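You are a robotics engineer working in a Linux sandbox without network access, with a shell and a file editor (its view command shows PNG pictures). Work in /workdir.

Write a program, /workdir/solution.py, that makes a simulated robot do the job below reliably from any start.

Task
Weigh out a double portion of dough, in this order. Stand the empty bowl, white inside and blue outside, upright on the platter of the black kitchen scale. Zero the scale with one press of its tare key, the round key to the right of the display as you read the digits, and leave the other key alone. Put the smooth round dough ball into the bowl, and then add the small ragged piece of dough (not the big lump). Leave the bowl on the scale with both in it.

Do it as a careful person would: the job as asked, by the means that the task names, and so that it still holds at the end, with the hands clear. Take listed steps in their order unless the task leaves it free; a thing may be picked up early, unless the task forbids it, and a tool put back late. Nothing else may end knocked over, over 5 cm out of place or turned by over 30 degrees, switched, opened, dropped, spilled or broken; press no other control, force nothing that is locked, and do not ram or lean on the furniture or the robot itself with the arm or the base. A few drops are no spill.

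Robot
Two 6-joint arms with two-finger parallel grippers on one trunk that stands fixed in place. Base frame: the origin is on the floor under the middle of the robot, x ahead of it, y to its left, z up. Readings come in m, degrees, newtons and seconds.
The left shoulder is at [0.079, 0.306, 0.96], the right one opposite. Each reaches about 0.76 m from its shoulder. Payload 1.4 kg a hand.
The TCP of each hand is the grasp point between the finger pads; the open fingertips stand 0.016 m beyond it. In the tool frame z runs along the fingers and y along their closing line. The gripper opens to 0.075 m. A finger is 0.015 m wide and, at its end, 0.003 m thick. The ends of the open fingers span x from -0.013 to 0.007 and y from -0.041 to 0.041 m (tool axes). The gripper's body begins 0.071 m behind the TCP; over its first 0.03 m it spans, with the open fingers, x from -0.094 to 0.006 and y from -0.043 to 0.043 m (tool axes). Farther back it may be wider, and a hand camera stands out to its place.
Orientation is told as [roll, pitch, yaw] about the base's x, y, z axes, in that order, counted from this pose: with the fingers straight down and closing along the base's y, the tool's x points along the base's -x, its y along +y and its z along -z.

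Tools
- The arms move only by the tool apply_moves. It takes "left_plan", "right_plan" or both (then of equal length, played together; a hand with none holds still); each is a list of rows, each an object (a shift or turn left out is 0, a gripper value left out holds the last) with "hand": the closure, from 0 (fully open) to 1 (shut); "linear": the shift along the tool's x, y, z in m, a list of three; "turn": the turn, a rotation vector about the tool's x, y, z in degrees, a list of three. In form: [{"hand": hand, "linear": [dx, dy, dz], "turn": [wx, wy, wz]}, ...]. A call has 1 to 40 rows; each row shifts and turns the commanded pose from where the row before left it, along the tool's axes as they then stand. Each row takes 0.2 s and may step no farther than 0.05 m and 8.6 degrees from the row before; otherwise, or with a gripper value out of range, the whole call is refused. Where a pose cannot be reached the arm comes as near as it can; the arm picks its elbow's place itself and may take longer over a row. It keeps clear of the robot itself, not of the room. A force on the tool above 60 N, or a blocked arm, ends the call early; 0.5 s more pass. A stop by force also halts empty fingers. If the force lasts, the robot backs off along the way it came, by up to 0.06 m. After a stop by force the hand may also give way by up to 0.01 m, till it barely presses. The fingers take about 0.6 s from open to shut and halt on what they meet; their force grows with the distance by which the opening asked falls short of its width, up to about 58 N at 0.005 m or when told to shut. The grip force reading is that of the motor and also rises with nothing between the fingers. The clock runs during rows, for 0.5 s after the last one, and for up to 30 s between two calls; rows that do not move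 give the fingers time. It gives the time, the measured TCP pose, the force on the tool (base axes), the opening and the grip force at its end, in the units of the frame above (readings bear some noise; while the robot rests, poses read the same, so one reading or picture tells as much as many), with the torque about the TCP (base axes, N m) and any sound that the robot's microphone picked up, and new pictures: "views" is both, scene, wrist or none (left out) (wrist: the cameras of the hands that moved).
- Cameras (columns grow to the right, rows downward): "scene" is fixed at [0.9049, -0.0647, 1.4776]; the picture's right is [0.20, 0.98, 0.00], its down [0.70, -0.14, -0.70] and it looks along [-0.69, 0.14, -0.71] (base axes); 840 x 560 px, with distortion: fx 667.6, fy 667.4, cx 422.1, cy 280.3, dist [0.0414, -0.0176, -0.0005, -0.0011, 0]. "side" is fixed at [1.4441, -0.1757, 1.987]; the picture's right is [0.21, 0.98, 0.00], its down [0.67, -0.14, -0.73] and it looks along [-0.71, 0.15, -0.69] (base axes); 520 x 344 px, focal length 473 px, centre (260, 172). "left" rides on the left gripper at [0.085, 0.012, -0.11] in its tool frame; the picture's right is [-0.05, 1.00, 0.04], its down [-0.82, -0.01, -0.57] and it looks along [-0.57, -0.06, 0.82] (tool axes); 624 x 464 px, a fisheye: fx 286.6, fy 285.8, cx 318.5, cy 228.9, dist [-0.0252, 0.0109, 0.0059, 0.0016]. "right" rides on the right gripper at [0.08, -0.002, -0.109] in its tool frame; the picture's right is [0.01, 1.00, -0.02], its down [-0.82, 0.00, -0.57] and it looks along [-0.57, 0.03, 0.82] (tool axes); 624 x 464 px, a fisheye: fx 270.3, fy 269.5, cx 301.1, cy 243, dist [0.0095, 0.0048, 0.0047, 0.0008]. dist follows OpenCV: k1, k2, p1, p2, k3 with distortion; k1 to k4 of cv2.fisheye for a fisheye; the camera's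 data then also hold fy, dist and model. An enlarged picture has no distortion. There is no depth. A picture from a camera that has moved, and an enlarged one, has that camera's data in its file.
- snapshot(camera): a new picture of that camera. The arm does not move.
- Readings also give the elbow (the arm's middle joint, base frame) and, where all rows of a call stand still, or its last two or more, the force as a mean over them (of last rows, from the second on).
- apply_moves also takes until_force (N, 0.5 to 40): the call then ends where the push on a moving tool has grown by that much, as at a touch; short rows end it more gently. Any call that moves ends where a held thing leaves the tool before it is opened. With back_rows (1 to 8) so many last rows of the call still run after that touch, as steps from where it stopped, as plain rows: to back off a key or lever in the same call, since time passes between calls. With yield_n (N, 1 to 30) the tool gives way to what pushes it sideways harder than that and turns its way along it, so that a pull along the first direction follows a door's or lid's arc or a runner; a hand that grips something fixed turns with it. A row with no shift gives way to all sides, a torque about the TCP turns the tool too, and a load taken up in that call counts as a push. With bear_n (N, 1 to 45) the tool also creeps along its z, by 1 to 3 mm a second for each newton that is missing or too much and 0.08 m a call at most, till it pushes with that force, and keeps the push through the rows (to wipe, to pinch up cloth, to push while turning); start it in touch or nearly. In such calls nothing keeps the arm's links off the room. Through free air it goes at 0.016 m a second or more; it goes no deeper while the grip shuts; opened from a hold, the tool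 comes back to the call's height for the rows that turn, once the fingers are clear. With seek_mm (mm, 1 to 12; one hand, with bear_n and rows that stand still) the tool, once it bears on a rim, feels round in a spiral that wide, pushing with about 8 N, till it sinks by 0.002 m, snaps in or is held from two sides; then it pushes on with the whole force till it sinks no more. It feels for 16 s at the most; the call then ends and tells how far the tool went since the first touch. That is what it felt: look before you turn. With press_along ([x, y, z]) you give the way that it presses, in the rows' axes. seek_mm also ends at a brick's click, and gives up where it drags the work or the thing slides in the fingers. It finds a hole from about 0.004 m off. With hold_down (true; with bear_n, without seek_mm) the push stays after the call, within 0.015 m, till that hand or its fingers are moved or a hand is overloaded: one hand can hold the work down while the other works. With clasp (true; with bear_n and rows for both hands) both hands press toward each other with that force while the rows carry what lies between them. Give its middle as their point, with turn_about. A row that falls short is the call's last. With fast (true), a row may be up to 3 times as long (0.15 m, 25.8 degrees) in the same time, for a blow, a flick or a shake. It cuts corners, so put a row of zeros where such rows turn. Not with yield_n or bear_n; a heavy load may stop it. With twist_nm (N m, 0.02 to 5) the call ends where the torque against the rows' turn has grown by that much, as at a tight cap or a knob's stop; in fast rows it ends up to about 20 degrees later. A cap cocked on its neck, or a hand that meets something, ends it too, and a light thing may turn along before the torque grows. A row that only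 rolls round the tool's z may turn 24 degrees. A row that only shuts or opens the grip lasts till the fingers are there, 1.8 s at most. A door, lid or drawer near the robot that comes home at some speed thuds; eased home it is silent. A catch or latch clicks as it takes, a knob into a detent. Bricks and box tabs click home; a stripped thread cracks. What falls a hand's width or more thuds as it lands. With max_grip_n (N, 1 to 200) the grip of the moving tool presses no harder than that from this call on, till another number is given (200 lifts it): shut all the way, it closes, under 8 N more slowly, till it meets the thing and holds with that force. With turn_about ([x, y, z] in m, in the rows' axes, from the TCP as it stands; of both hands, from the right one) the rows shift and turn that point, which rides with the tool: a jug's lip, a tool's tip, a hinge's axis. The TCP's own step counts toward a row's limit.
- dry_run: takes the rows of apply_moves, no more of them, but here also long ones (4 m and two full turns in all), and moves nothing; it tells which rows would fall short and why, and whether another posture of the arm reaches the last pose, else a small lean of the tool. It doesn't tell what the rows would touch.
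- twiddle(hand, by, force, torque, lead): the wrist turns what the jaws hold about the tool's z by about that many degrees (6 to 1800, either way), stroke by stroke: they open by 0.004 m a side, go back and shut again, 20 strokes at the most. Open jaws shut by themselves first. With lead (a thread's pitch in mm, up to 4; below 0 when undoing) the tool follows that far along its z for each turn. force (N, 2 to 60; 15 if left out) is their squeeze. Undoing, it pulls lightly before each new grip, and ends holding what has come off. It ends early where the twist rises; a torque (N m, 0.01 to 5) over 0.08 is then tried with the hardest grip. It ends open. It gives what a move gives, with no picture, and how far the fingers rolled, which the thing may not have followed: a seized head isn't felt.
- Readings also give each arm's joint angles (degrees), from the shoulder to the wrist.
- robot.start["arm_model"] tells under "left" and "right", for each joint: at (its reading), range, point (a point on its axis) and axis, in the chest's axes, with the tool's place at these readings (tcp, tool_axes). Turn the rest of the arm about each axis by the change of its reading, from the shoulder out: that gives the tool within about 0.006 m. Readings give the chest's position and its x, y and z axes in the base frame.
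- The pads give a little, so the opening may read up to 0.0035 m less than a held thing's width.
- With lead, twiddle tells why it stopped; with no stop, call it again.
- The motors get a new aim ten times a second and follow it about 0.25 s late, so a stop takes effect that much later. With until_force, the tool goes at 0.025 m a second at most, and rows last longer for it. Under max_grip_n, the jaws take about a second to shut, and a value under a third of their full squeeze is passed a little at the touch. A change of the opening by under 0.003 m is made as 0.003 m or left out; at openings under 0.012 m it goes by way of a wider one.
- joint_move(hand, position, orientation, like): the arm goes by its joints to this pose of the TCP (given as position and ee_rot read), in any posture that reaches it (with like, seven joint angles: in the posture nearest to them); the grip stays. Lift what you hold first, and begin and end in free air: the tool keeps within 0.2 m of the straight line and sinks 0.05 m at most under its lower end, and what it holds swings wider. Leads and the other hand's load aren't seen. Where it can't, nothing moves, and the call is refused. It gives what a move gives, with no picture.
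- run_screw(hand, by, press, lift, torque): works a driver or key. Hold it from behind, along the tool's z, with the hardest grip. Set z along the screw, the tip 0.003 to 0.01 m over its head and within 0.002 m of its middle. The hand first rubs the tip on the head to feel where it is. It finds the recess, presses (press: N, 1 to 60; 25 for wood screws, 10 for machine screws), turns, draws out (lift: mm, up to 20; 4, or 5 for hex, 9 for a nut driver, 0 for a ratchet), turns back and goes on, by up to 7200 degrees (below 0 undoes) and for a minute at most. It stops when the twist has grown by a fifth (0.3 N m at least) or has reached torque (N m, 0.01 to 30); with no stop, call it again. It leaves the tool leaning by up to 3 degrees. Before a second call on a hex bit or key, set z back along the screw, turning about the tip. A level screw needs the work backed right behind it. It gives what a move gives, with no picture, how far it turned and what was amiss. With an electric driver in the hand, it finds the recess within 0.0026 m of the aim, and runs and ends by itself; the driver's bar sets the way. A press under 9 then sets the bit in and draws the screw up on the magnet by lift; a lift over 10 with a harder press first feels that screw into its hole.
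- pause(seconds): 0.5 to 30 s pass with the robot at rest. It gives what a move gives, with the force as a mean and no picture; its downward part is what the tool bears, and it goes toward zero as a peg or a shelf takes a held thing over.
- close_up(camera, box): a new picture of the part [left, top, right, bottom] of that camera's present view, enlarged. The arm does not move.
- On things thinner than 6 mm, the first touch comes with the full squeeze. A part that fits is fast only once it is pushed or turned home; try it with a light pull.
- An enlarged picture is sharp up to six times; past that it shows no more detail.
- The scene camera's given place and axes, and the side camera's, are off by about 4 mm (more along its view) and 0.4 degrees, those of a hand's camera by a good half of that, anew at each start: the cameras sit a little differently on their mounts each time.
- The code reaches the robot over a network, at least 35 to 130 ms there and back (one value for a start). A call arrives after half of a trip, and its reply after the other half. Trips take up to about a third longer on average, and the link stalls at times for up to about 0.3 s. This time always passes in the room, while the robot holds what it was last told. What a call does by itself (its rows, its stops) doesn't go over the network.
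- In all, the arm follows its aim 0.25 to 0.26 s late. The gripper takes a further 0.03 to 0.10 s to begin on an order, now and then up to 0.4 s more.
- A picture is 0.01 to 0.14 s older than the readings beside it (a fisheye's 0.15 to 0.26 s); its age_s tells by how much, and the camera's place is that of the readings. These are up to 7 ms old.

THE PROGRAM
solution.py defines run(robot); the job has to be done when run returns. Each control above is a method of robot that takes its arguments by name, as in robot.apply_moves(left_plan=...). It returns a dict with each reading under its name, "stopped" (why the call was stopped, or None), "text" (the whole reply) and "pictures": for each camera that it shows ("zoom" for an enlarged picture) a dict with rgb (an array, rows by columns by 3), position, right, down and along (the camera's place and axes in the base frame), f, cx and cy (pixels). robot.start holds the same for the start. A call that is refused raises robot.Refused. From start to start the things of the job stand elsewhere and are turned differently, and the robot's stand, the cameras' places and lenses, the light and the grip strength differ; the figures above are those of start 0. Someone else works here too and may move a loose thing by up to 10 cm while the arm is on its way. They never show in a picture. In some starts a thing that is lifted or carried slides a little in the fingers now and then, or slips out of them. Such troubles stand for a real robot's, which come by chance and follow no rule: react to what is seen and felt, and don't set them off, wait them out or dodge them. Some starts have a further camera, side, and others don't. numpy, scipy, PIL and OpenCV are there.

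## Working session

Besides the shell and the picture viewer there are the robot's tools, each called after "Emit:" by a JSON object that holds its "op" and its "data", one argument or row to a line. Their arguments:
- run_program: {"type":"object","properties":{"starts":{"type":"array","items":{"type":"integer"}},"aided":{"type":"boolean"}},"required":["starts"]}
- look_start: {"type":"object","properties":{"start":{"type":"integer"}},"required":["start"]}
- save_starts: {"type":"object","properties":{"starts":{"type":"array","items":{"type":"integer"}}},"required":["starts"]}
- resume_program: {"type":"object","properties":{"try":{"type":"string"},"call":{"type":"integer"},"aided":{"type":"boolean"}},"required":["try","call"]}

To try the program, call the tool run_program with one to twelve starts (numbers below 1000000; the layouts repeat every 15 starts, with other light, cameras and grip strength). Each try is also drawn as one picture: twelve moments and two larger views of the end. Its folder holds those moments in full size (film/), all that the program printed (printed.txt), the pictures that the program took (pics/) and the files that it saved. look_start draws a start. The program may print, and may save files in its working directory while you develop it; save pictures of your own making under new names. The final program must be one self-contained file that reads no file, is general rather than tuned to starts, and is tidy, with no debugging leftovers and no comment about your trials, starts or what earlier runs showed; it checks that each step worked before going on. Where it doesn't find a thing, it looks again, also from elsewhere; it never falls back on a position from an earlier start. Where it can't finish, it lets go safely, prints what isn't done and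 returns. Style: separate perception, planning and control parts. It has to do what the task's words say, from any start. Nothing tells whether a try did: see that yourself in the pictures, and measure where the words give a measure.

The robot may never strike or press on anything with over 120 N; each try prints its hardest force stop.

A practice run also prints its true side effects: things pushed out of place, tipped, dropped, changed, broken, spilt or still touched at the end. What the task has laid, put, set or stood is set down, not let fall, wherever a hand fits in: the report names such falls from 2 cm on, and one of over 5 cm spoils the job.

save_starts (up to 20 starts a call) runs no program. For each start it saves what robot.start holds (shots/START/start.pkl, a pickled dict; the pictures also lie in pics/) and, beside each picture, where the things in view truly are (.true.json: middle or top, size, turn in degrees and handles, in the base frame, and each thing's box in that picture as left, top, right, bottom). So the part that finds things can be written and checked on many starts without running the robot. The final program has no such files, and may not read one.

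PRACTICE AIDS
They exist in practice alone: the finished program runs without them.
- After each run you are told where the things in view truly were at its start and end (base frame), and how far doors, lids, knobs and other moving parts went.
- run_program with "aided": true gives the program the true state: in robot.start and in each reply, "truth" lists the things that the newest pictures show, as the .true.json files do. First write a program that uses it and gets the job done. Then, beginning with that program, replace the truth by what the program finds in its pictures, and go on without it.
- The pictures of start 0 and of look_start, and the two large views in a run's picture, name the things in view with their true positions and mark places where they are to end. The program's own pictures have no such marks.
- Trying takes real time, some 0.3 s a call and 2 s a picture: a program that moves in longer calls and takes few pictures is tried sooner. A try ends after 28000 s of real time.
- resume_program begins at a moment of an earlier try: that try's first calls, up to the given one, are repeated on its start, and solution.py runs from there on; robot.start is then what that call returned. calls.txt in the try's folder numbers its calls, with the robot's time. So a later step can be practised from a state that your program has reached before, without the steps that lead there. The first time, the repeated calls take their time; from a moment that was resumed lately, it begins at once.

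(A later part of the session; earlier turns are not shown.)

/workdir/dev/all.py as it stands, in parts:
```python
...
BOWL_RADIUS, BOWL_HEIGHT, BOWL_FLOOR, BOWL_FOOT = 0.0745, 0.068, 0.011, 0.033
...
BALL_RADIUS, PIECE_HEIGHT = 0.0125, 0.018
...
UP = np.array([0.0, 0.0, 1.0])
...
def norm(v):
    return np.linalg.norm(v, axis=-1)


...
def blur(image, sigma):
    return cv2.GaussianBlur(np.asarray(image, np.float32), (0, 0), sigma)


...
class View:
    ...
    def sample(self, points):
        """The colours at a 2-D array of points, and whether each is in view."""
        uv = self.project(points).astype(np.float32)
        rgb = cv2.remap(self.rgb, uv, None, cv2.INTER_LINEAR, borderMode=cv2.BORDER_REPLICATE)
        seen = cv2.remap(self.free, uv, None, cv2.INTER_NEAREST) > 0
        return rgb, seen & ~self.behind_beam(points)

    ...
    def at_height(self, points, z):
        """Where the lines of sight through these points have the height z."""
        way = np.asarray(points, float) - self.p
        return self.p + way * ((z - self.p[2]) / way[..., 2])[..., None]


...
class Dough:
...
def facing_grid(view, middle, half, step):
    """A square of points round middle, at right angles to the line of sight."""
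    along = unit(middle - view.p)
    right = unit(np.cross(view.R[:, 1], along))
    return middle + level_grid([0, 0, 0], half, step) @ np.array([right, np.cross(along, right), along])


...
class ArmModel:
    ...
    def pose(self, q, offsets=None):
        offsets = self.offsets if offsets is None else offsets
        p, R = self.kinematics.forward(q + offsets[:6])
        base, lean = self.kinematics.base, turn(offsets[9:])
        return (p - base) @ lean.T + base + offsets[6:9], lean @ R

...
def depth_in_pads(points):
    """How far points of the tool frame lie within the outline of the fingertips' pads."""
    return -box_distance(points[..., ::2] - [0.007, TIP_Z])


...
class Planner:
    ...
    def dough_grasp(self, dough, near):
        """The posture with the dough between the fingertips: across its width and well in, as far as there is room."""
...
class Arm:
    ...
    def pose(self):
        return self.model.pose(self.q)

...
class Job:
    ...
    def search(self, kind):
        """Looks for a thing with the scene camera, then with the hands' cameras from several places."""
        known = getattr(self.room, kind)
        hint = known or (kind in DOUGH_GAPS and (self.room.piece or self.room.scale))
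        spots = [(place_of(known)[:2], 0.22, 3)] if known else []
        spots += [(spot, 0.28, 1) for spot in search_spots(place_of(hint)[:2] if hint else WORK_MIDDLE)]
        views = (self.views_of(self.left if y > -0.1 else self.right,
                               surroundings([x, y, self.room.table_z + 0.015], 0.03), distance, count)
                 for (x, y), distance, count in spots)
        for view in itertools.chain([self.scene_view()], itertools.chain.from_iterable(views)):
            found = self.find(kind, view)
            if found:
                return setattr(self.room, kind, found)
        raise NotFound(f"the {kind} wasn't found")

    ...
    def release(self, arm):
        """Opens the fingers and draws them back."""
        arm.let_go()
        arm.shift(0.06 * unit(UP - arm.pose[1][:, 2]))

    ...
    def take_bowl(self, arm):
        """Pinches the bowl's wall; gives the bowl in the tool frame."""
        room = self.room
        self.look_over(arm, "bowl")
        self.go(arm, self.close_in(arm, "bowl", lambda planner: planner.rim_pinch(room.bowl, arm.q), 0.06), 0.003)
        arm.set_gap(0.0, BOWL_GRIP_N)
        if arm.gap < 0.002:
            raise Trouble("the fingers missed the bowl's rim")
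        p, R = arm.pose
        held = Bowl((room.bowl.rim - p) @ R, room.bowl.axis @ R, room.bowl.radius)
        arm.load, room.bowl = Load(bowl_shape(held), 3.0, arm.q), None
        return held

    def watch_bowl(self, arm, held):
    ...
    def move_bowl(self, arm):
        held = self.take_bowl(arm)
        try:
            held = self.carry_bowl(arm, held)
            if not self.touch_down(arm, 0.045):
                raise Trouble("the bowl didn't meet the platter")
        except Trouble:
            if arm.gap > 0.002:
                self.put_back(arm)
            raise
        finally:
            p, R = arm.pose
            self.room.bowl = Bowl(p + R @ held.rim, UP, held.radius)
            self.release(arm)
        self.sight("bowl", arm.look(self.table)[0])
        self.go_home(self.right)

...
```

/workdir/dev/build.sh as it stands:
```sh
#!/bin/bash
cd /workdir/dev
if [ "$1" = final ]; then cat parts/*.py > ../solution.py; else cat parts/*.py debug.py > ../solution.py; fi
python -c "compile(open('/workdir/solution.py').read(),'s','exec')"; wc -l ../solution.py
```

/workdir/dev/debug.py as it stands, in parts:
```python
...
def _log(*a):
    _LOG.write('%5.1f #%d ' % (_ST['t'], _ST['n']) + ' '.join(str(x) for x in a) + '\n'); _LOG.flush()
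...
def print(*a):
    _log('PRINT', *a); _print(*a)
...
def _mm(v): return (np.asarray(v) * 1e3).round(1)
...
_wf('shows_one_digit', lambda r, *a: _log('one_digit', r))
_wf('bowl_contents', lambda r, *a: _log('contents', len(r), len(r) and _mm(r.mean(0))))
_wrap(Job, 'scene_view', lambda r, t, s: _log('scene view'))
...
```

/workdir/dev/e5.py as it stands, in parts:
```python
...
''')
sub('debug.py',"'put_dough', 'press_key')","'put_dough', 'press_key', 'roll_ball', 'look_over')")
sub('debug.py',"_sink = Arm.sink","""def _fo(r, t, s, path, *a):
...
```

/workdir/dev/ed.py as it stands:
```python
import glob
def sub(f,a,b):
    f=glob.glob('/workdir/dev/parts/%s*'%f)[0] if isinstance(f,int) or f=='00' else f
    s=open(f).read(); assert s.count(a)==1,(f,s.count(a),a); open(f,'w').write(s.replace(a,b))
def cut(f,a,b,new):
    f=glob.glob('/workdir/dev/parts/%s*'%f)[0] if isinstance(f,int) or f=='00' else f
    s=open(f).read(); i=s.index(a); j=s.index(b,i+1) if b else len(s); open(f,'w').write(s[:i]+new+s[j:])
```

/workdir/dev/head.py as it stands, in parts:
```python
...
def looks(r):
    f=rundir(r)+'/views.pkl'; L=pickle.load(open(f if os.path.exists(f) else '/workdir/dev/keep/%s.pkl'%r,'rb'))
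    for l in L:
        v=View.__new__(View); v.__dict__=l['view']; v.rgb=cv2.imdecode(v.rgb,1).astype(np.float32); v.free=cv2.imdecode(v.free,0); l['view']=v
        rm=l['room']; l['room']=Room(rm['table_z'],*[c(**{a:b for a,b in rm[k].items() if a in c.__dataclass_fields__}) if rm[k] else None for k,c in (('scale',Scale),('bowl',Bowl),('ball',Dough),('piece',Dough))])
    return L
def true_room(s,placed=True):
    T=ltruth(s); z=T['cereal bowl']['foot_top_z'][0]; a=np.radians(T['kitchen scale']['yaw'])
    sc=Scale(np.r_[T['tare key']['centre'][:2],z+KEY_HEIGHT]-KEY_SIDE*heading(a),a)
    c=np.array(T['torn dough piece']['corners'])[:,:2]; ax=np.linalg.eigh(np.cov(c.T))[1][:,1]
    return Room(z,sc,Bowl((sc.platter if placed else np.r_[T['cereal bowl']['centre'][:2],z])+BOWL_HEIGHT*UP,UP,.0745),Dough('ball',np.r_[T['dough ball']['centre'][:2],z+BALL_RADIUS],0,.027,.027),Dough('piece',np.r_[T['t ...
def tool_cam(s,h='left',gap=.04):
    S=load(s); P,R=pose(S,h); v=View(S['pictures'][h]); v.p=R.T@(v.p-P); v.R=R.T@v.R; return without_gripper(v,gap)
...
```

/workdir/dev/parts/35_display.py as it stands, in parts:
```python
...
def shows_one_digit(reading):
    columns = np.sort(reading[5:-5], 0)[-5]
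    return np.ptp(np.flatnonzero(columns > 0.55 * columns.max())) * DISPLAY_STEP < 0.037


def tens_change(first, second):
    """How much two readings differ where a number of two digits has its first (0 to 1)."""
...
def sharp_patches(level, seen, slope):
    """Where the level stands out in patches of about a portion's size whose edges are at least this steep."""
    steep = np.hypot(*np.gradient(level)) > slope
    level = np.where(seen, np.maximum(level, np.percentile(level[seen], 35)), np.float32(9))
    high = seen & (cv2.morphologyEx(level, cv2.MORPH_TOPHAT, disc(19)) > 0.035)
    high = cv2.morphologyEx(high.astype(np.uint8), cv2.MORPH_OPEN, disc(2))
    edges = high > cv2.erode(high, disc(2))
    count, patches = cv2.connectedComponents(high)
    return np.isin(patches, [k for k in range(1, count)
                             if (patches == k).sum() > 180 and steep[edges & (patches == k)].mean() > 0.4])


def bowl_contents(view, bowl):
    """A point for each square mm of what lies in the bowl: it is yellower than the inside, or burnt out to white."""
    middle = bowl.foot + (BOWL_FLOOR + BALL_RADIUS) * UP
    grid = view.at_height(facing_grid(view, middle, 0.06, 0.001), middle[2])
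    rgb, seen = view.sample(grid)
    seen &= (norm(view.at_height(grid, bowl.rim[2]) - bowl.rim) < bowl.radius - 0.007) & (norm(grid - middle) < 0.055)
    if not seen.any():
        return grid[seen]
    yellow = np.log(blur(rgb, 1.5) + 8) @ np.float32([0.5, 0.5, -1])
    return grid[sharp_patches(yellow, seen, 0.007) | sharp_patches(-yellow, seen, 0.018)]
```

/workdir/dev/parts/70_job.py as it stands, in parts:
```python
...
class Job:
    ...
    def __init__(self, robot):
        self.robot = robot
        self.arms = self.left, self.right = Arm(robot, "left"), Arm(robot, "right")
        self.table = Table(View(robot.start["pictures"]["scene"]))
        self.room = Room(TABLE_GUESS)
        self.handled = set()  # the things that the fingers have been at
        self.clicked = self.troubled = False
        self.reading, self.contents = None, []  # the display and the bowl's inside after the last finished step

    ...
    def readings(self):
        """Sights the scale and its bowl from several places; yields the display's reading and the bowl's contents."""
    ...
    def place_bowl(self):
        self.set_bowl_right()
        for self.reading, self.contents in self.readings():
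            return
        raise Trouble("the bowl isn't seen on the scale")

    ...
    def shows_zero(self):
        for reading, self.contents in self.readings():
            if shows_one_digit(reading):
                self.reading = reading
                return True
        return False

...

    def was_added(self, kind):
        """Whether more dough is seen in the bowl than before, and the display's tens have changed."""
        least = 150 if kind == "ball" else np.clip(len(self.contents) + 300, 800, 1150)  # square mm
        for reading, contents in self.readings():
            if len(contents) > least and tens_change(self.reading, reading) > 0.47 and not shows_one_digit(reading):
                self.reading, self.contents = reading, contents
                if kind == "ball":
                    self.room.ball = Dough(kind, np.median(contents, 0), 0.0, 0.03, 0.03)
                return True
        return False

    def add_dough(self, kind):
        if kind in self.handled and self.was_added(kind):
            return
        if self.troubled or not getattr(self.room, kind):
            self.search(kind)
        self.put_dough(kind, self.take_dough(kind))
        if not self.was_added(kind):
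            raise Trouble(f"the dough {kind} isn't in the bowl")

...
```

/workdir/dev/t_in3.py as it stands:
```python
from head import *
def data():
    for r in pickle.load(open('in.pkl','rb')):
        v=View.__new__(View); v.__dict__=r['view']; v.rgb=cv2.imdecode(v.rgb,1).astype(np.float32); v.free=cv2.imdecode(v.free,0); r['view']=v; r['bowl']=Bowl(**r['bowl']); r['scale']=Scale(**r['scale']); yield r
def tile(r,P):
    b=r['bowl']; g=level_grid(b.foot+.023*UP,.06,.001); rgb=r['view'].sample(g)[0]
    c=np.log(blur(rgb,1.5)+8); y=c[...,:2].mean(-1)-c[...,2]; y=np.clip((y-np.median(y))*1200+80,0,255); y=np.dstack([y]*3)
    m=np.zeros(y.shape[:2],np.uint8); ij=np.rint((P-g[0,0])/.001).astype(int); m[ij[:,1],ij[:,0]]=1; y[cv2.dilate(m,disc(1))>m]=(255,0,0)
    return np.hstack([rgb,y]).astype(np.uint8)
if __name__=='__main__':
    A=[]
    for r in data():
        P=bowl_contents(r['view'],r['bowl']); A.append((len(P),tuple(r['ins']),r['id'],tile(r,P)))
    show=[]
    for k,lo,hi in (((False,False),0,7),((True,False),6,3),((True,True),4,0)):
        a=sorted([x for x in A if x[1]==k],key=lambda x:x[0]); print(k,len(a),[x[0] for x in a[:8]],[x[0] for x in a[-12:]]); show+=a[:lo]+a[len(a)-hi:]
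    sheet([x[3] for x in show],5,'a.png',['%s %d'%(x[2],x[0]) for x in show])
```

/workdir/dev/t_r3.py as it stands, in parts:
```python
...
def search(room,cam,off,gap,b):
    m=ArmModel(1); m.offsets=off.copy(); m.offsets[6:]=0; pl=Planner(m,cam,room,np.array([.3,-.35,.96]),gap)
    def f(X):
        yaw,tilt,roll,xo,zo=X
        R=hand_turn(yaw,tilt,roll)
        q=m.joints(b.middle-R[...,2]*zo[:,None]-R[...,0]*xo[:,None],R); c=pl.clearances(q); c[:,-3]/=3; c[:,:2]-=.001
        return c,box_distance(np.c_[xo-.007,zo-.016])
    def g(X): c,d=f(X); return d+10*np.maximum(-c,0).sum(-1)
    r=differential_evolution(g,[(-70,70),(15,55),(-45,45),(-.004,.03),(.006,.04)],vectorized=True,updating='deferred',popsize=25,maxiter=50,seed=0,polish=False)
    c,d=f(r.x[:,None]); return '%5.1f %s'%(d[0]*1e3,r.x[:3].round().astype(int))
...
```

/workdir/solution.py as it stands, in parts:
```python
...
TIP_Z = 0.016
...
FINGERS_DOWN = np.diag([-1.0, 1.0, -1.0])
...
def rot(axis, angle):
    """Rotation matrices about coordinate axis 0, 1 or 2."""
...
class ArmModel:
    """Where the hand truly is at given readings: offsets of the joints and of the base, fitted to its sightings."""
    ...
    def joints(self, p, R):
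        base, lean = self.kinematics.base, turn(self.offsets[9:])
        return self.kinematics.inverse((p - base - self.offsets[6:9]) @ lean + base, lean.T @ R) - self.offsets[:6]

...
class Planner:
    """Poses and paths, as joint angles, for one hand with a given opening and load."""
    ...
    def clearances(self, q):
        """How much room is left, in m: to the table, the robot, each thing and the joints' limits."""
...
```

View /workdir/view/a.png

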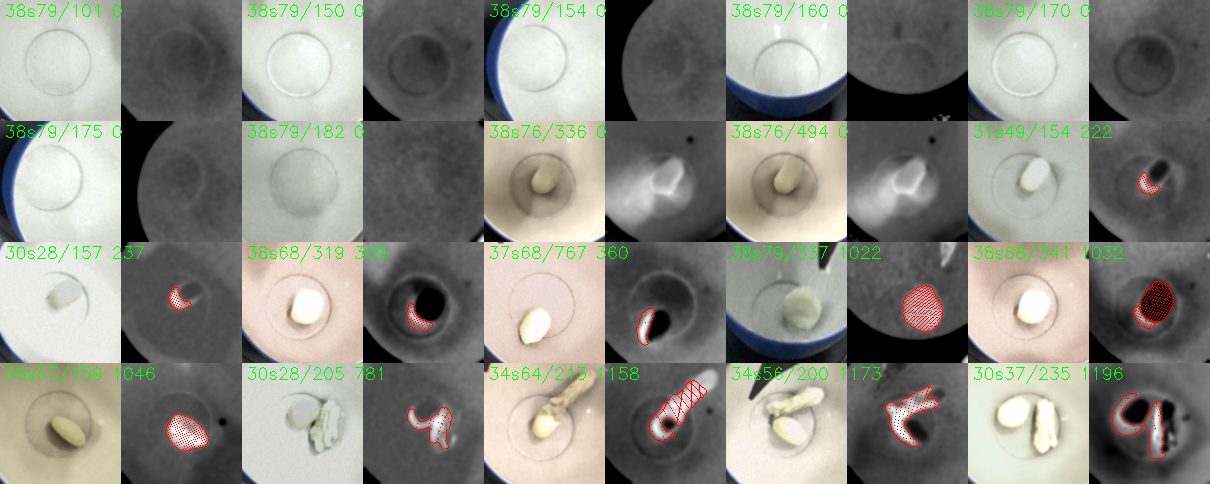

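```bash
cd /workdir/dev; python - <<'E'
from ed import *
sub(35,"(patches == k).sum() > 180","(patches == k).sum() > 100")
cut(35,'def bowl_contents',None,'''def bowl_contents(view, bowl):
    """How many portions lie in the bowl, and where: they are yellower than its inside, or burnt out to white."""
    middle = bowl.foot + (BOWL_FLOOR + BALL_RADIUS) * UP
    grid = view.at_height(facing_grid(view, middle, 0.06, 0.001), middle[2])
    rgb, seen = view.sample(grid)
    seen &= (norm(view.at_height(grid, bowl.rim[2]) - bowl.rim) < bowl.radius - 0.007) & (norm(grid - middle) < 0.055)
    yellow = np.log(blur(rgb, 1.5) + 8) @ np.float32([0.5, 0.5, -1])
    dough = seen.any() and sharp_patches(yellow, seen, 0.007) | sharp_patches(-yellow, seen, 0.018)
    if not dough.any():
        return 0, middle
    span = cv2.contourArea(cv2.convexHull(np.argwhere(dough).astype(np.int32)))  # square mm
    return 2 if span > 1150 and dough.sum() > 750 else 1, np.median(grid[dough], 0)


''')
sub(70,'''        self.reading, self.contents = None, []  # the display and the bowl's inside after the last finished step''','''        self.reading = None  # the display after the last finished step''')
sub(70,"        for self.reading, self.contents in self.readings():","        for self.reading, _ in self.readings():")
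sub(70,"        for reading, self.contents in self.readings():","        for reading, _ in self.readings():")
cut(70,'    def was_added','    def add_dough','''    def was_added(self, kind):
        """Whether the portion is seen in the bowl, and the display's tens have changed."""
        for reading, (portions, middle) in self.readings():
            weighed = tens_change(self.reading, reading) > 0.47 and not shows_one_digit(reading)
            if weighed and portions >= (1 if kind == "ball" else 2):
                self.reading = reading
                setattr(self.room, kind, Dough(kind, middle, 0.0, 2 * BALL_RADIUS, 2 * BALL_RADIUS))
                return True
        return False

''')
sub('debug.py',"_log('contents', len(r), len(r) and _mm(r.mean(0)))","_log('contents', r[0], _mm(r[1]))")
E
cat > t_in7.py <<'E'
from t_in3 import *
import collections
C=collections.defaultdict(list)
for r in data(): C[sum(r['ins']),bowl_contents(r['view'],r['bowl'])[0]].append(r['id'])
for k in sorted(C): print(k,len(C[k]),C[k] if k[0]!=k[1] else '')
E
python t_in7.py; grep -n "room.ball = Dough" parts/70_job.py; awk 'length>120{print FILENAME": "FNR}' parts/*.py
```

```text
(np.int64(0), 0) 217 
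(np.int64(0), 1) 5 ['29s16/90', '29s22/94', '34s57/89', '36s57/91', '38s68/187']
(np.int64(1), 0) 2 ['38s76/336', '38s76/494']
(np.int64(1), 1) 103 
(np.int64(2), 2) 53 
392:            room.ball = Dough(kind, p + R @ held + 0.01 * UP, 0.0, 0.03, 0.03)
```

```bash
cd /workdir/dev; python - <<'E'
from ed import *
sub(70,'''        p, R = arm.pose
        self.release(arm)
        if kind == "ball":
            room.ball = Dough(kind, p + R @ held + 0.01 * UP, 0.0, 0.03, 0.03)
''','''        self.release(arm)
''')
sub(70,'''        known = getattr(self.room, kind)
        hint''','''        known = getattr(self.room, kind) or (kind in self.handled and self.room.scale)
        hint''')
E
./build.sh; cat an.sh
```

```text
1904 ../solution.py
#!/bin/bash
# an.sh RUN : anomalies
for d in /workdir/runs/$1_*; do echo "## ${d##*/}"; grep -E "NONE|NOT REG|TEXT|DRY|PRINT|EXC|one_digit False" $d/log.txt | grep -v "heard: click\|Done:" | sed -e 's/ cpu [0-9.]*//' -e 's/\[ */[/g' -e 's/  */ /g' -e 's/ #[0-9]*//' -e 's/find //' -e 's/ NONE/-/'| cut -c1-${2:-90} | tr '\n' '|'; echo; done
```

Emit:
{"op": "run_program", "data": {
  "starts": [80,81,82,84,85,86,87,88,89,91,92,93],
  "aided": false
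}}

```text
start 80: the program ran to its end; ended at 215 s after 159 calls; force stops 0; side effects: none; picture: runs/039_start80/film.png
truly, at the start (base frame, m): cereal bowl middle [0.481, -0.076, 0.758], turned -134.0 degrees; scale platter top [0.375, 0.173, 0.751], turned -129.0 degrees; tare key middle [0.265, 0.201, 0.744], slid to -0.0 (shut 0.0, open 0.002); dough ball middle [0.176, 0.33, 0.736]; torn dough piece middle [0.258, 0.386, 0.731]; power key middle [0.324, 0.275, 0.744], slid to -0.0 (shut 0.0, open 0.002); kitchen scale middle [0.352, 0.192, 0.737], turned -129.0 degrees; dough lump middle [0.445, 0.595, 0.749]; dough tray middle [0.471, 0.575, 0.732], turned 127.0 degrees
truly, at the end (base frame, m): cereal bowl middle [0.376, 0.173, 0.785], turned -85.0 degrees; scale platter top [0.375, 0.173, 0.751], turned -129.0 degrees; tare key middle [0.265, 0.201, 0.744], slid to -0.0 (shut 0.0, open 0.002); dough ball middle [0.38, 0.165, 0.772]; torn dough piece middle [0.374, 0.202, 0.772]; power key middle [0.324, 0.275, 0.744], slid to -0.0 (shut 0.0, open 0.002); kitchen scale middle [0.352, 0.192, 0.737], turned -129.0 degrees; dough lump middle [0.445, 0.595, 0.749]; dough tray middle [0.471, 0.575, 0.732], turned 127.0 degrees
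truly, parts that move: tare key slides from 0 (shut) to 2 (open) mm: -0 at the start, -0 to 1.5 on the way, -0 at the end; power key slides from 0 (shut) to 2 (open) mm: -0 at the start, -0 to -0 on the way, -0 at the end
Done: the bowl stands on the zeroed scale with both portions of dough in it.

start 81: the program ran to its end; ended at 227 s after 155 calls; force stops 0; side effects: none; picture: runs/039_start81/film.png
truly, at the start (base frame, m): cereal bowl middle [0.522, -0.174, 0.752], turned 125.0 degrees; scale platter top [0.351, 0.112, 0.745], turned -130.0 degrees; tare key middle [0.242, 0.143, 0.739], slid to -0.0 (shut 0.0, open 0.002); dough ball middle [0.156, 0.272, 0.73]; torn dough piece middle [0.238, 0.328, 0.725]; power key middle [0.302, 0.215, 0.739], slid to -0.0 (shut 0.0, open 0.002); kitchen scale middle [0.328, 0.132, 0.732], turned -130.0 degrees; dough lump middle [0.425, 0.536, 0.744]; dough tray middle [0.451, 0.516, 0.726], turned 127.0 degrees
truly, at the end (base frame, m): cereal bowl middle [0.349, 0.113, 0.779], turned 168.0 degrees; scale platter top [0.351, 0.112, 0.745], turned -130.0 degrees; tare key middle [0.242, 0.143, 0.739], slid to -0.0 (shut 0.0, open 0.002); dough ball middle [0.354, 0.102, 0.766]; torn dough piece middle [0.37, 0.135, 0.766]; power key middle [0.302, 0.215, 0.739], slid to -0.0 (shut 0.0, open 0.002); dough lump middle [0.425, 0.536, 0.744]; dough tray middle [0.451, 0.516, 0.726], turned 127.0 degrees; kitchen scale middle [0.328, 0.132, 0.732], turned -130.0 degrees
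truly, parts that move: tare key slides from 0 (shut) to 2 (open) mm: -0 at the start, -0 to 1.5 on the way, -0 at the end; power key slides from 0 (shut) to 2 (open) mm: -0 at the start, -0 to -0 on the way, -0 at the end
Done: the bowl stands on the zeroed scale with both portions of dough in it.

start 82: the program ran to its end; ended at 255 s after 217 calls; force stops 0; side effects: none; picture: runs/039_start82/film.png
truly, at the start (base frame, m): cereal bowl middle [0.564, -0.14, 0.749], turned 152.0 degrees; scale platter top [0.387, 0.107, 0.743], turned -129.0 degrees; tare key middle [0.277, 0.135, 0.736], slid to -0.0 (shut 0.0, open 0.002); dough ball middle [0.172, 0.234, 0.728]; torn dough piece middle [0.243, 0.303, 0.723]; power key middle [0.337, 0.208, 0.736], slid to -0.0 (shut 0.0, open 0.002); kitchen scale middle [0.364, 0.126, 0.729], turned -129.0 degrees; dough lump middle [0.393, 0.54, 0.741]; dough tray middle [0.422, 0.524, 0.724], turned 137.0 degrees
truly, at the end (base frame, m): cereal bowl middle [0.388, 0.106, 0.777], turned -174.0 degrees; scale platter top [0.387, 0.107, 0.743], turned -129.0 degrees; tare key middle [0.277, 0.135, 0.736], slid to -0.0 (shut 0.0, open 0.002); dough ball middle [0.399, 0.099, 0.763]; torn dough piece middle [0.378, 0.128, 0.768]; power key middle [0.337, 0.208, 0.736], slid to -0.0 (shut 0.0, open 0.002); dough lump middle [0.393, 0.54, 0.741]; dough tray middle [0.422, 0.524, 0.724], turned 137.0 degrees; kitchen scale middle [0.364, 0.126, 0.729], turned -129.0 degrees
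truly, parts that move: tare key slides from 0 (shut) to 2 (open) mm: -0 at the start, -0 to 1.5 on the way, -0 at the end; power key slides from 0 (shut) to 2 (open) mm: -0 at the start, -0 to -0 on the way, -0 at the end
Done: the bowl stands on the zeroed scale with both portions of dough in it.

start 84: the program ran to its end; ended at 208 s after 185 calls; force stops 0; side effects: none; picture: runs/039_start84/film.png
truly, at the start (base frame, m): cereal bowl middle [0.262, -0.304, 0.744], turned 97.0 degrees; scale platter top [0.339, -0.097, 0.738], turned -171.0 degrees; tare key middle [0.277, -0.002, 0.731], slid to -0.0 (shut 0.0, open 0.002); dough ball middle [0.279, 0.142, 0.723]; torn dough piece middle [0.378, 0.139, 0.718]; power key middle [0.37, 0.012, 0.731], slid to -0.0 (shut 0.0, open 0.002); kitchen scale middle [0.334, -0.068, 0.724], turned -171.0 degrees; ball tray middle [0.661, -0.318, 0.718], turned 93.0 degrees
truly, at the end (base frame, m): cereal bowl middle [0.341, -0.099, 0.772], turned 101.0 degrees; scale platter top [0.339, -0.097, 0.738], turned -171.0 degrees; tare key middle [0.277, -0.002, 0.731], slid to -0.0 (shut 0.0, open 0.002); dough ball middle [0.336, -0.112, 0.758]; torn dough piece middle [0.364, -0.099, 0.756]; kitchen scale middle [0.334, -0.068, 0.724], turned -171.0 degrees; ball tray middle [0.661, -0.318, 0.718], turned 93.0 degrees; power key middle [0.37, 0.012, 0.731], slid to -0.0 (shut 0.0, open 0.002); dough lump middle [0.653, 0.194, 0.736]
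truly, parts that move: tare key slides from 0 (shut) to 2 (open) mm: -0 at the start, -0 to 1.1 on the way, -0 at the end; power key slides from 0 (shut) to 2 (open) mm: -0 at the start, -0 to -0 on the way, -0 at the end
Done: the bowl stands on the zeroed scale with both portions of dough in it.

start 85: the program ran to its end; ended at 236 s after 179 calls; force stops 0; side effects: none; picture: runs/039_start85/film.png
truly, at the start (base frame, m): cereal bowl middle [0.358, -0.356, 0.75], turned -165.0 degrees; scale platter top [0.332, -0.094, 0.744], turned 175.0 degrees; tare key middle [0.294, 0.013, 0.737], slid to -0.0 (shut 0.0, open 0.002); dough ball middle [0.264, 0.154, 0.728]; torn dough piece middle [0.363, 0.155, 0.724]; power key middle [0.388, 0.005, 0.737], slid to -0.0 (shut 0.0, open 0.002); kitchen scale middle [0.334, -0.064, 0.73], turned 175.0 degrees; ball tray middle [0.669, -0.286, 0.724], turned 96.0 degrees
truly, at the end (base frame, m): cereal bowl middle [0.333, -0.098, 0.778], turned -133.0 degrees; scale platter top [0.332, -0.094, 0.744], turned 175.0 degrees; tare key middle [0.294, 0.013, 0.737], slid to -0.0 (shut 0.0, open 0.002); dough ball middle [0.341, -0.102, 0.764]; torn dough piece middle [0.307, -0.099, 0.763]; kitchen scale middle [0.334, -0.064, 0.73], turned 175.0 degrees; dough lump middle [0.635, 0.225, 0.742]; ball tray middle [0.669, -0.286, 0.724], turned 96.0 degrees; power key middle [0.388, 0.005, 0.737], slid to -0.0 (shut 0.0, open 0.002)
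truly, parts that move: tare key slides from 0 (shut) to 2 (open) mm: -0 at the start, -0 to 1.5 on the way, -0 at the end; power key slides from 0 (shut) to 2 (open) mm: -0 at the start, -0 to -0 on the way, -0 at the end
Done: the bowl stands on the zeroed scale with both portions of dough in it.

start 86: the program ran to its end; ended at 224 s after 159 calls; force stops 0; side effects: none; picture: runs/039_start86/film.png
truly, at the start (base frame, m): cereal bowl middle [0.488, -0.06, 0.759], turned 51.0 degrees; scale platter top [0.341, 0.231, 0.753], turned -144.0 degrees; tare key middle [0.243, 0.288, 0.746], slid to -0.0 (shut 0.0, open 0.002); dough ball middle [0.149, 0.39, 0.738]; torn dough piece middle [0.23, 0.448, 0.733]; power key middle [0.319, 0.343, 0.746], slid to -0.0 (shut 0.0, open 0.002); kitchen scale middle [0.324, 0.256, 0.739], turned -144.0 degrees
truly, at the end (base frame, m): cereal bowl middle [0.339, 0.231, 0.787], turned 112.0 degrees; scale platter top [0.342, 0.231, 0.753], turned -144.0 degrees; tare key middle [0.243, 0.288, 0.746], slid to -0.0 (shut 0.0, open 0.002); dough ball middle [0.349, 0.237, 0.774]; torn dough piece middle [0.333, 0.206, 0.773]; power key middle [0.319, 0.343, 0.746], slid to -0.0 (shut 0.0, open 0.002); kitchen scale middle [0.324, 0.256, 0.739], turned -144.0 degrees; dough lump middle [0.413, 0.661, 0.751]; dough tray middle [0.439, 0.641, 0.733], turned 128.0 degrees
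truly, parts that move: tare key slides from 0 (shut) to 2 (open) mm: -0 at the start, -0 to 1.5 on the way, -0 at the end; power key slides from 0 (shut) to 2 (open) mm: -0 at the start, -0 to -0 on the way, -0 at the end
Done: the bowl stands on the zeroed scale with both portions of dough in it.

start 87: the program ran to its end; ended at 215 s after 168 calls; force stops 0; side effects: none; picture: runs/039_start87/film.png
truly, at the start (base frame, m): cereal bowl middle [0.547, 0.019, 0.76], turned 168.0 degrees; scale platter top [0.37, 0.191, 0.754], turned -137.0 degrees; tare key middle [0.265, 0.234, 0.747], slid to -0.0 (shut 0.0, open 0.002); dough ball middle [0.147, 0.316, 0.738]; torn dough piece middle [0.218, 0.386, 0.734]; power key middle [0.334, 0.299, 0.747], slid to -0.0 (shut 0.0, open 0.002); kitchen scale middle [0.35, 0.213, 0.74], turned -137.0 degrees; dough lump middle [0.364, 0.625, 0.752]; dough tray middle [0.392, 0.61, 0.734], turned 138.0 degrees
truly, at the end (base frame, m): cereal bowl middle [0.37, 0.19, 0.788], turned -170.0 degrees; scale platter top [0.37, 0.191, 0.754], turned -137.0 degrees; tare key middle [0.266, 0.234, 0.747], slid to -0.0 (shut 0.0, open 0.002); dough ball middle [0.379, 0.195, 0.774]; torn dough piece middle [0.361, 0.167, 0.773]; power key middle [0.334, 0.298, 0.747], slid to -0.0 (shut 0.0, open 0.002); kitchen scale middle [0.35, 0.213, 0.74], turned -137.0 degrees; dough lump middle [0.364, 0.625, 0.752]; dough tray middle [0.392, 0.61, 0.734], turned 138.0 degrees
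truly, parts that move: tare key slides from 0 (shut) to 2 (open) mm: -0 at the start, -0 to 1.5 on the way, -0 at the end; power key slides from 0 (shut) to 2 (open) mm: -0 at the start, -0 to -0 on the way, -0 at the end
Done: the bowl stands on the zeroed scale with both portions of dough in it.

start 88: the program ran to its end; ended at 212 s after 162 calls; force stops 0; side effects: none; picture: runs/039_start88/film.png
truly, at the start (base frame, m): cereal bowl middle [0.571, -0.117, 0.744], turned -122.0 degrees; scale platter top [0.388, 0.102, 0.738], turned -131.0 degrees; tare key middle [0.279, 0.134, 0.731], slid to -0.0 (shut 0.0, open 0.002); dough ball middle [0.182, 0.246, 0.722]; torn dough piece middle [0.259, 0.309, 0.718]; power key middle [0.341, 0.205, 0.731], slid to -0.0 (shut 0.0, open 0.002); kitchen scale middle [0.365, 0.121, 0.724], turned -131.0 degrees
truly, at the end (base frame, m): cereal bowl middle [0.387, 0.101, 0.772], turned -93.0 degrees; scale platter top [0.388, 0.102, 0.738], turned -131.0 degrees; tare key middle [0.279, 0.134, 0.731], slid to -0.0 (shut 0.0, open 0.002); dough ball middle [0.39, 0.093, 0.758]; torn dough piece middle [0.395, 0.13, 0.759]; power key middle [0.341, 0.205, 0.731], slid to -0.0 (shut 0.0, open 0.002); dough lump middle [0.429, 0.533, 0.736]; dough tray middle [0.455, 0.515, 0.718], turned 132.0 degrees; kitchen scale middle [0.365, 0.121, 0.724], turned -131.0 degrees
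truly, parts that move: tare key slides from 0 (shut) to 2 (open) mm: -0 at the start, -0 to 1.5 on the way, -0 at the end; power key slides from 0 (shut) to 2 (open) mm: -0 at the start, -0 to -0 on the way, -0 at the end
Done: the bowl stands on the zeroed scale with both portions of dough in it.

start 89: the program ran to its end; ended at 277 s after 221 calls; force stops 0; side effects: none; picture: runs/039_start89/film.png
truly, at the start (base frame, m): cereal bowl middle [0.435, -0.041, 0.747], turned -70.0 degrees; scale platter top [0.33, 0.13, 0.74], turned -154.0 degrees; tare key middle [0.243, 0.203, 0.734], slid to -0.0 (shut 0.0, open 0.002); dough ball middle [0.136, 0.281, 0.725]; torn dough piece middle [0.215, 0.342, 0.72]; power key middle [0.328, 0.244, 0.734], slid to -0.0 (shut 0.0, open 0.002); kitchen scale middle [0.317, 0.157, 0.727], turned -154.0 degrees; dough lump middle [0.39, 0.561, 0.739]; dough tray middle [0.416, 0.542, 0.721], turned 130.0 degrees
truly, at the end (base frame, m): cereal bowl middle [0.335, 0.129, 0.774], turned -53.0 degrees; scale platter top [0.33, 0.13, 0.74], turned -154.0 degrees; tare key middle [0.243, 0.203, 0.734], slid to -0.0 (shut 0.0, open 0.002); dough ball middle [0.346, 0.124, 0.76]; torn dough piece middle [0.32, 0.144, 0.761]; power key middle [0.328, 0.244, 0.734], slid to -0.0 (shut 0.0, open 0.002); dough lump middle [0.39, 0.561, 0.739]; dough tray middle [0.416, 0.542, 0.721], turned 130.0 degrees; kitchen scale middle [0.317, 0.157, 0.727], turned -154.0 degrees
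truly, parts that move: tare key slides from 0 (shut) to 2 (open) mm: -0 at the start, -0 to 1.5 on the way, -0 at the end; power key slides from 0 (shut) to 2 (open) mm: -0 at the start, -0 to -0 on the way, -0 at the end
Done: the bowl stands on the zeroed scale with both portions of dough in it.

start 91: the program ran to its end; ended at 228 s after 197 calls; force stops 0; side effects: none; picture: runs/039_start91/film.png
truly, at the start (base frame, m): cereal bowl middle [0.281, -0.326, 0.75], turned 104.0 degrees; scale platter top [0.293, -0.077, 0.744], turned 169.0 degrees; tare key middle [0.267, 0.034, 0.737], slid to -0.0 (shut 0.0, open 0.002); dough ball middle [0.279, 0.186, 0.729]; torn dough piece middle [0.377, 0.168, 0.724]; power key middle [0.359, 0.015, 0.737], slid to -0.0 (shut 0.0, open 0.002); kitchen scale middle [0.299, -0.047, 0.73], turned 169.0 degrees; ball tray middle [0.589, -0.326, 0.725], turned 84.0 degrees
truly, at the end (base frame, m): cereal bowl middle [0.292, -0.075, 0.778], turned 166.0 degrees; scale platter top [0.293, -0.077, 0.744], turned 169.0 degrees; tare key middle [0.267, 0.034, 0.737], slid to -0.0 (shut 0.0, open 0.002); dough ball middle [0.299, -0.083, 0.765]; torn dough piece middle [0.288, -0.051, 0.764]; ball tray middle [0.589, -0.326, 0.725], turned 84.0 degrees; kitchen scale middle [0.299, -0.048, 0.73], turned 169.0 degrees; power key middle [0.359, 0.015, 0.737], slid to -0.0 (shut 0.0, open 0.002)
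truly, parts that move: tare key slides from 0 (shut) to 2 (open) mm: -0 at the start, -0 to 1.1 on the way, -0 at the end; power key slides from 0 (shut) to 2 (open) mm: -0 at the start, -0 to -0 on the way, -0 at the end
Done: the bowl stands on the zeroed scale with both portions of dough in it.

start 92: the program ran to its end; ended at 210 s after 162 calls; force stops 0; side effects: none; picture: runs/039_start92/film.png
truly, at the start (base frame, m): cereal bowl middle [0.583, -0.106, 0.759], turned 115.0 degrees; scale platter top [0.384, 0.07, 0.753], turned -147.0 degrees; tare key middle [0.288, 0.13, 0.746], slid to -0.0 (shut 0.0, open 0.002); dough ball middle [0.169, 0.208, 0.737]; torn dough piece middle [0.242, 0.276, 0.733]; power key middle [0.366, 0.182, 0.746], slid to -0.0 (shut 0.0, open 0.002); kitchen scale middle [0.367, 0.095, 0.739], turned -147.0 degrees; dough lump middle [0.397, 0.51, 0.751]
truly, at the end (base frame, m): cereal bowl middle [0.382, 0.071, 0.787], turned 129.0 degrees; scale platter top [0.384, 0.07, 0.753], turned -147.0 degrees; tare key middle [0.288, 0.13, 0.746], slid to -0.0 (shut 0.0, open 0.002); dough ball middle [0.389, 0.071, 0.773]; torn dough piece middle [0.383, 0.041, 0.774]; dough lump middle [0.397, 0.51, 0.751]; dough tray middle [0.425, 0.494, 0.733], turned 136.0 degrees; power key middle [0.366, 0.182, 0.746], slid to -0.0 (shut 0.0, open 0.002); kitchen scale middle [0.367, 0.095, 0.739], turned -147.0 degrees
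truly, parts that move: tare key slides from 0 (shut) to 2 (open) mm: -0 at the start, -0 to 1.3 on the way, -0 at the end; power key slides from 0 (shut) to 2 (open) mm: -0 at the start, -0 to -0 on the way, -0 at the end
Done: the bowl stands on the zeroed scale with both portions of dough in it.

start 93: the program ran to its end; ended at 201 s after 154 calls; force stops 0; side effects: none; picture: runs/039_start93/film.png
truly, at the start (base frame, m): cereal bowl middle [0.556, 0.033, 0.763], turned 46.0 degrees; scale platter top [0.351, 0.244, 0.757], turned -129.0 degrees; tare key middle [0.241, 0.273, 0.75], slid to -0.0 (shut 0.0, open 0.002); dough ball middle [0.142, 0.404, 0.741]; torn dough piece middle [0.222, 0.462, 0.737]; power key middle [0.301, 0.346, 0.75], slid to -0.0 (shut 0.0, open 0.002); kitchen scale middle [0.328, 0.263, 0.743], turned -129.0 degrees; dough lump middle [0.405, 0.675, 0.755]; dough tray middle [0.43, 0.656, 0.737], turned 129.0 degrees
truly, at the end (base frame, m): cereal bowl middle [0.351, 0.243, 0.791], turned 86.0 degrees; scale platter top [0.351, 0.244, 0.757], turned -129.0 degrees; tare key middle [0.241, 0.273, 0.75], slid to -0.0 (shut 0.0, open 0.002); dough ball middle [0.361, 0.25, 0.778]; torn dough piece middle [0.343, 0.219, 0.776]; power key middle [0.301, 0.346, 0.75], slid to -0.0 (shut 0.0, open 0.002); kitchen scale middle [0.328, 0.263, 0.743], turned -129.0 degrees; dough lump middle [0.405, 0.675, 0.755]; dough tray middle [0.43, 0.656, 0.737], turned 129.0 degrees
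truly, parts that move: tare key slides from 0 (shut) to 2 (open) mm: -0 at the start, -0 to 1.5 on the way, -0 at the end; power key slides from 0 (shut) to 2 (open) mm: -0 at the start, -0 to -0 on the way, -0 at the end
Done: the bowl stands on the zeroed scale with both portions of dough in it.
```

```bash
cd /workdir/dev; ./build.sh final; cp ../solution.py good3.py; rm -rf parts_bak4; cp -r parts parts_bak4; ls *.md *.txt 2>/dev/null; cat > t_l0.py <<'E'
from head import *
from scipy.optimize import differential_evolution as de
rm=true_room(0); print(rm.table_z,rm.ball.middle,rm.piece.middle,rm.scale.display); ball=rm.ball; cam=tool_cam(0); m=ArmModel(1)
for keep in (0,1):
  r=replace(rm,ball=None,piece=rm.piece if keep else None)
  for gap in (0,.03,.05,.075):
    pl=Planner(m,cam,r,np.array([.3,-.4,1]),gap)
    def f(X,show=False):
        az,th,roll,x,h,s=X
        R=rot(2,np.radians(az))@rot(1,np.radians(th))@FINGERS_DOWN@rot(2,np.radians(roll))
        tip=np.stack([0*s,np.sign(s)*gap/2,0*s+TIP_Z],-1)
        p=np.stack([x,0*x+ball.middle[1],r.table_z+h],-1)-(R@tip[...,None])[...,0]
        q=m.joints(p,R); c=pl.clearances(q)
        if show: print(keep,gap,X.round(3),np.degrees(q).round(),(c*1e3).round())
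        return x+3*np.maximum(.001-c,0).sum(-1)
    for lo,hi in ((-120,-45),(-45,45),(45,120)):
        o=de(f,[(-80,80),(20,95),(lo,hi),(.05,.16),(.003,.018),(-1,1)],vectorized=True,updating='deferred',seed=0,maxiter=120,popsize=20,polish=False,tol=1e-4); f(o.x,True)
E
time python t_l0.py
```

```text
1820 ../solution.py
0.72 [0.09   0.335  0.7325] [0.171 0.392 0.729] [0.2168 0.2536 0.742 ]
0 0 [ -1.567  65.214 -93.392   0.103   0.018   0.506] [ 20.  58. 126.  60. -19. -84.] [ 1.  7. 70. 30. 44.  4. 24.  1. 18. 70.]
0 0 [ 9.786 45.316 -6.108  0.115  0.018 -0.775] [ 17.  49. 132.  44.  -5.  -1.] [  1.   6.  19.   7.  25.  80.   1.   1.   1. 109.]
0 0 [ 14.525  66.494 100.389   0.105   0.018   0.819] [  9.  59. 126.  62.   5.  98.] [ 1.  7. 73.  1. 18. 45.  3.  1. 17. 48.]
0 0.03 [ -7.003  64.876 -79.141   0.138   0.013  -0.02 ] [ 14.  60. 118.  66. -19. -70.] [ 1.  7. 78.  9. 22.  1.  3.  1.  6. 55.]
0 0.03 [ 7.047 46.033 -0.017  0.111  0.018 -0.098] [ 18.  50. 132.  44.  -8.   8.] [  1.   6.  27.   7.  25.  84.   1.   1.   1. 109.]
0 0.03 [ 21.671  69.911 104.753   0.134   0.013   0.032] [ 14.  61. 118.  71.   7. 102.] [ 1.  7. 77.  7.  5. 40.  1.  1. 13. 38.]
0 0.05 [-19.895  47.369 -45.024   0.153   0.014  -0.274] [  7.  47. 127.  50. -20. -26.] [ 1.  7. 39.  7. 23. 51.  1.  1.  1. 97.]
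0 0.05 [ 1.768 46.072 -0.073  0.107  0.018 -0.329] [ 17.  49. 133.  43. -11.  11.] [  1.   5.  30.   7.  25.  80.   1.   1.   1. 106.]
0 0.05 [40.269 47.449 45.009  0.141  0.014  0.204] [ 22.  48. 128.  50.  13.  33.] [ 1.  3. 58. 18. 13. 44. 12.  1.  1. 95.]
0 0.075 [  38.721   79.879 -115.679    0.159    0.018   -0.3  ] [  36.   65.  110.   85.    2. -116.] [ 1.  6. 67. 44. 64. 75. 38.  1.  6.  1.]
0 0.075 [38.003 45.291 23.449  0.119  0.018  0.641] [ 22.  46. 133.  46.  11.  12.] [  1.   7.  20.   7.   1.  48.   1.   1.   1. 107.]
0 0.075 [57.699 47.605 45.004  0.136  0.018  0.282] [ 31.  44. 131.  49.  19.  26.] [ 5.  3. 35. 35. 37. 52. 29.  1.  5. 97.]
1 0 [ -1.481  65.209 -93.403   0.103   0.018   0.399] [ 20.  58. 126.  60. -19. -84.] [ 1.  7. 70. 30. 44.  4. 10. 24.  1. 18. 70.]
1 0 [ 9.723 45.339 -6.213  0.115  0.018 -0.253] [ 17.  49. 132.  44.  -5.  -1.] [  1.   7.  19.   7.  25.  80.   9.   1.   1.   1. 109.]
1 0 [ 14.522  66.476 100.346   0.105   0.018   0.712] [  9.  59. 126.  62.   5.  98.] [ 1.  7. 73.  1. 18. 45. 25.  3.  1. 17. 48.]
1 0.03 [ -8.28   64.936 -79.331   0.138   0.013  -0.011] [ 13.  60. 118.  65. -19. -70.] [ 1.  6. 78.  8. 20.  1. 10.  2.  1.  6. 55.]
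1 0.03 [18.142 45.144 -2.876  0.116  0.018  0.056] [ 19.  49. 131.  45.  -1.  -2.] [  1.   7.  20.   7.  25.  74.   1.   1.   1.   1. 110.]
1 0.03 [ 23.508  68.704 109.439   0.132   0.006   0.694] [ 16.  60. 119.  69.   7. 107.] [ 1.  6. 76.  7.  7. 44. 18.  1.  1.  8. 26.]
1 0.05 [-19.844  47.46  -45.009   0.153   0.014  -0.441] [  7.  48. 127.  50. -20. -26.] [ 1.  7. 39.  7. 23. 51. 24.  1.  1.  1. 96.]
1 0.05 [40.453 45.643 27.101  0.125  0.018  0.777] [ 26.  47. 131.  47.  10.  17.] [  1.   5.  30.   7.  11.  70.   4.   1.   1.   1. 104.]
1 0.05 [40.266 47.432 45.009  0.141  0.014  0.253] [ 22.  47. 128.  50.  13.  33.] [ 1.  3. 58. 18. 13. 44. 25. 12.  1.  1. 95.]
1 0.075 [ 30.449  20.003 -45.005   0.142   0.003   0.741] [ 29.  31. 146.  23.   1. -47.] [-17.   5.  55.   1.  16.  57.  14.  13.  -3.  19.  73.]
1 0.075 [37.48  44.654 23.046  0.119  0.018  0.506] [ 22.  45. 133.  45.  11.  12.] [  2.   7.  19.   7.   1.  47.   1.   1.   1.   2. 105.]
1 0.075 [57.647 47.516 45.011  0.136  0.018  0.359] [ 31.  44. 131.  49.  19.  26.] [ 5.  2. 35. 35. 37. 52.  7. 29.  1.  5. 98.]
real	1m8.153s
user	1m2.785s
sys	0m5.499s
```

```bash
cd /workdir/dev; ./an.sh 039 60 | cut -c1-330; cat > t_l1.py <<'E'
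from head import *
rm=true_room(0); rm.piece.middle[0]+=.03; rm.scale.display[0]+=.03; rm.bowl.rim[0]+=.03
for d in sorted(glob.glob('/workdir/runs/039*')):
    l=looks(os.path.basename(d))[-1]; m=ArmModel(1); m.offsets=l['offsets']; cam=tool_cam(0); cam.p,cam.R=l['cam']; out=[]
    for x in (.11,.115,.12,.125,.13,.136):
        rm.ball.middle[0]=x; pl=Planner(m,cam,rm,np.array([.3,-.4,1]),.041)
        try: q=pl.dough_grasp(rm.ball,l['q']); p,R=m.pose(q); out.append('%5.1f'%(1e3*depth_in_pads((rm.ball.grip_point-p)@R)))
        except NoRoom: out.append('    -')
    print(d[-2:],*out)
E
time python t_l1.py
```

```text
## 039_start80
 37.0 look 3 left NOT REGISTERED area 0.006 jump [0. 0. 0.] |134.8 ball hand-|155.7 one_digit False|186.0 piece hand-|210.8 one_digit False|
## 039_start81
116.4 ball hand-|144.3 ball hand-|163.2 one_digit False|201.0 piece hand-|223.1 one_digit False|
## 039_start82
122.9 DRY left hand would fall short: row 7 (row 7: the arm |126.6 DRY left hand would fall short: row 2 (row 2: the arm |127.4 DRY left hand would fall short: row 2 (row 2: the arm |128.2 DRY left hand would fall short: row 2 (row 2: the arm |178.3 ball hand-|198.0 one_digit False|209.4 piece hand-|209.4 piece scene-|233.1 piec
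## 039_start84
131.2 ball hand-|151.3 one_digit False|181.8 piece hand-|202.6 one_digit False|
## 039_start85
126.0 ball hand-|126.0 ball scene-|145.7 ball hand-|167.6 scale hand-|173.1 one_digit False|200.8 piece hand-|228.8 one_digit False|
## 039_start86
 26.9 look 2 left NOT REGISTERED area 0.007 jump [0. 0. 0.] |113.3 ball hand-|113.3 ball scene-|136.6 ball hand-|158.5 one_digit False|193.3 piece hand-|219.1 one_digit False|
## 039_start87
116.9 ball hand-|138.9 ball hand-|158.2 one_digit False|187.1 piece hand-|210.7 one_digit False|
## 039_start88
143.0 ball hand-|162.2 one_digit False|187.5 piece hand-|208.5 one_digit False|
## 039_start89
 60.6 look 5 left NOT REGISTERED area 0.007 jump [0. 0. 0.] |143.6 look 13 left NOT REGISTERED area 0.005 jump [0. 0. 0.]|143.6 ball hand-|143.6 DRY left hand would fall short: row 7 (row 7: the arm |148.1 TEXT ["left hand out of reach, approached as far as th|148.9 DRY left hand would fall short: row 1, 2, 3 (row 1: th|148.9 DR
## 039_start91
144.6 ball hand-|164.8 one_digit False|195.2 piece hand-|222.6 one_digit False|
## 039_start92
 50.4 look 4 right NOT REGISTERED area 0.006 jump [0. 0. 0.]|113.1 ball hand-|130.7 ball hand-|152.2 one_digit False|179.6 piece hand-|204.1 one_digit False|
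## 039_start93
101.6 ball hand-|122.4 ball hand-|142.0 one_digit False|170.0 piece hand-|195.7 one_digit False|
80     -     -     -  -1.3   2.0   3.9
81   0.6   4.2   5.3   5.3   5.8   4.0
82     -     -     -     -  -0.2   2.1
84     -     -   0.4   2.4   3.3   4.2
85     -     -   0.1   1.0   3.4   4.2
86     -     -     -  -0.3   2.2   4.0
87     -     -     -   0.8   3.6   4.1
88     -     -  -0.0   1.2   4.2   5.6
89     -     -   3.6   3.7   4.8   4.1
91     -     -  -2.5   1.1   3.7   4.0
92     -     -     -     -     -   3.4
93     -     -     -  -0.1   1.2   3.9
real	1m6.170s
user	1m6.093s
sys	0m0.195s
```

```bash
cd /workdir/dev; ./build.sh; df -h /workdir | tail -1; du -sh ../runs
```

```text
1904 ../solution.py
/dev/vda        252G  6.4G   75G   8% /
3.5G	../runs
```

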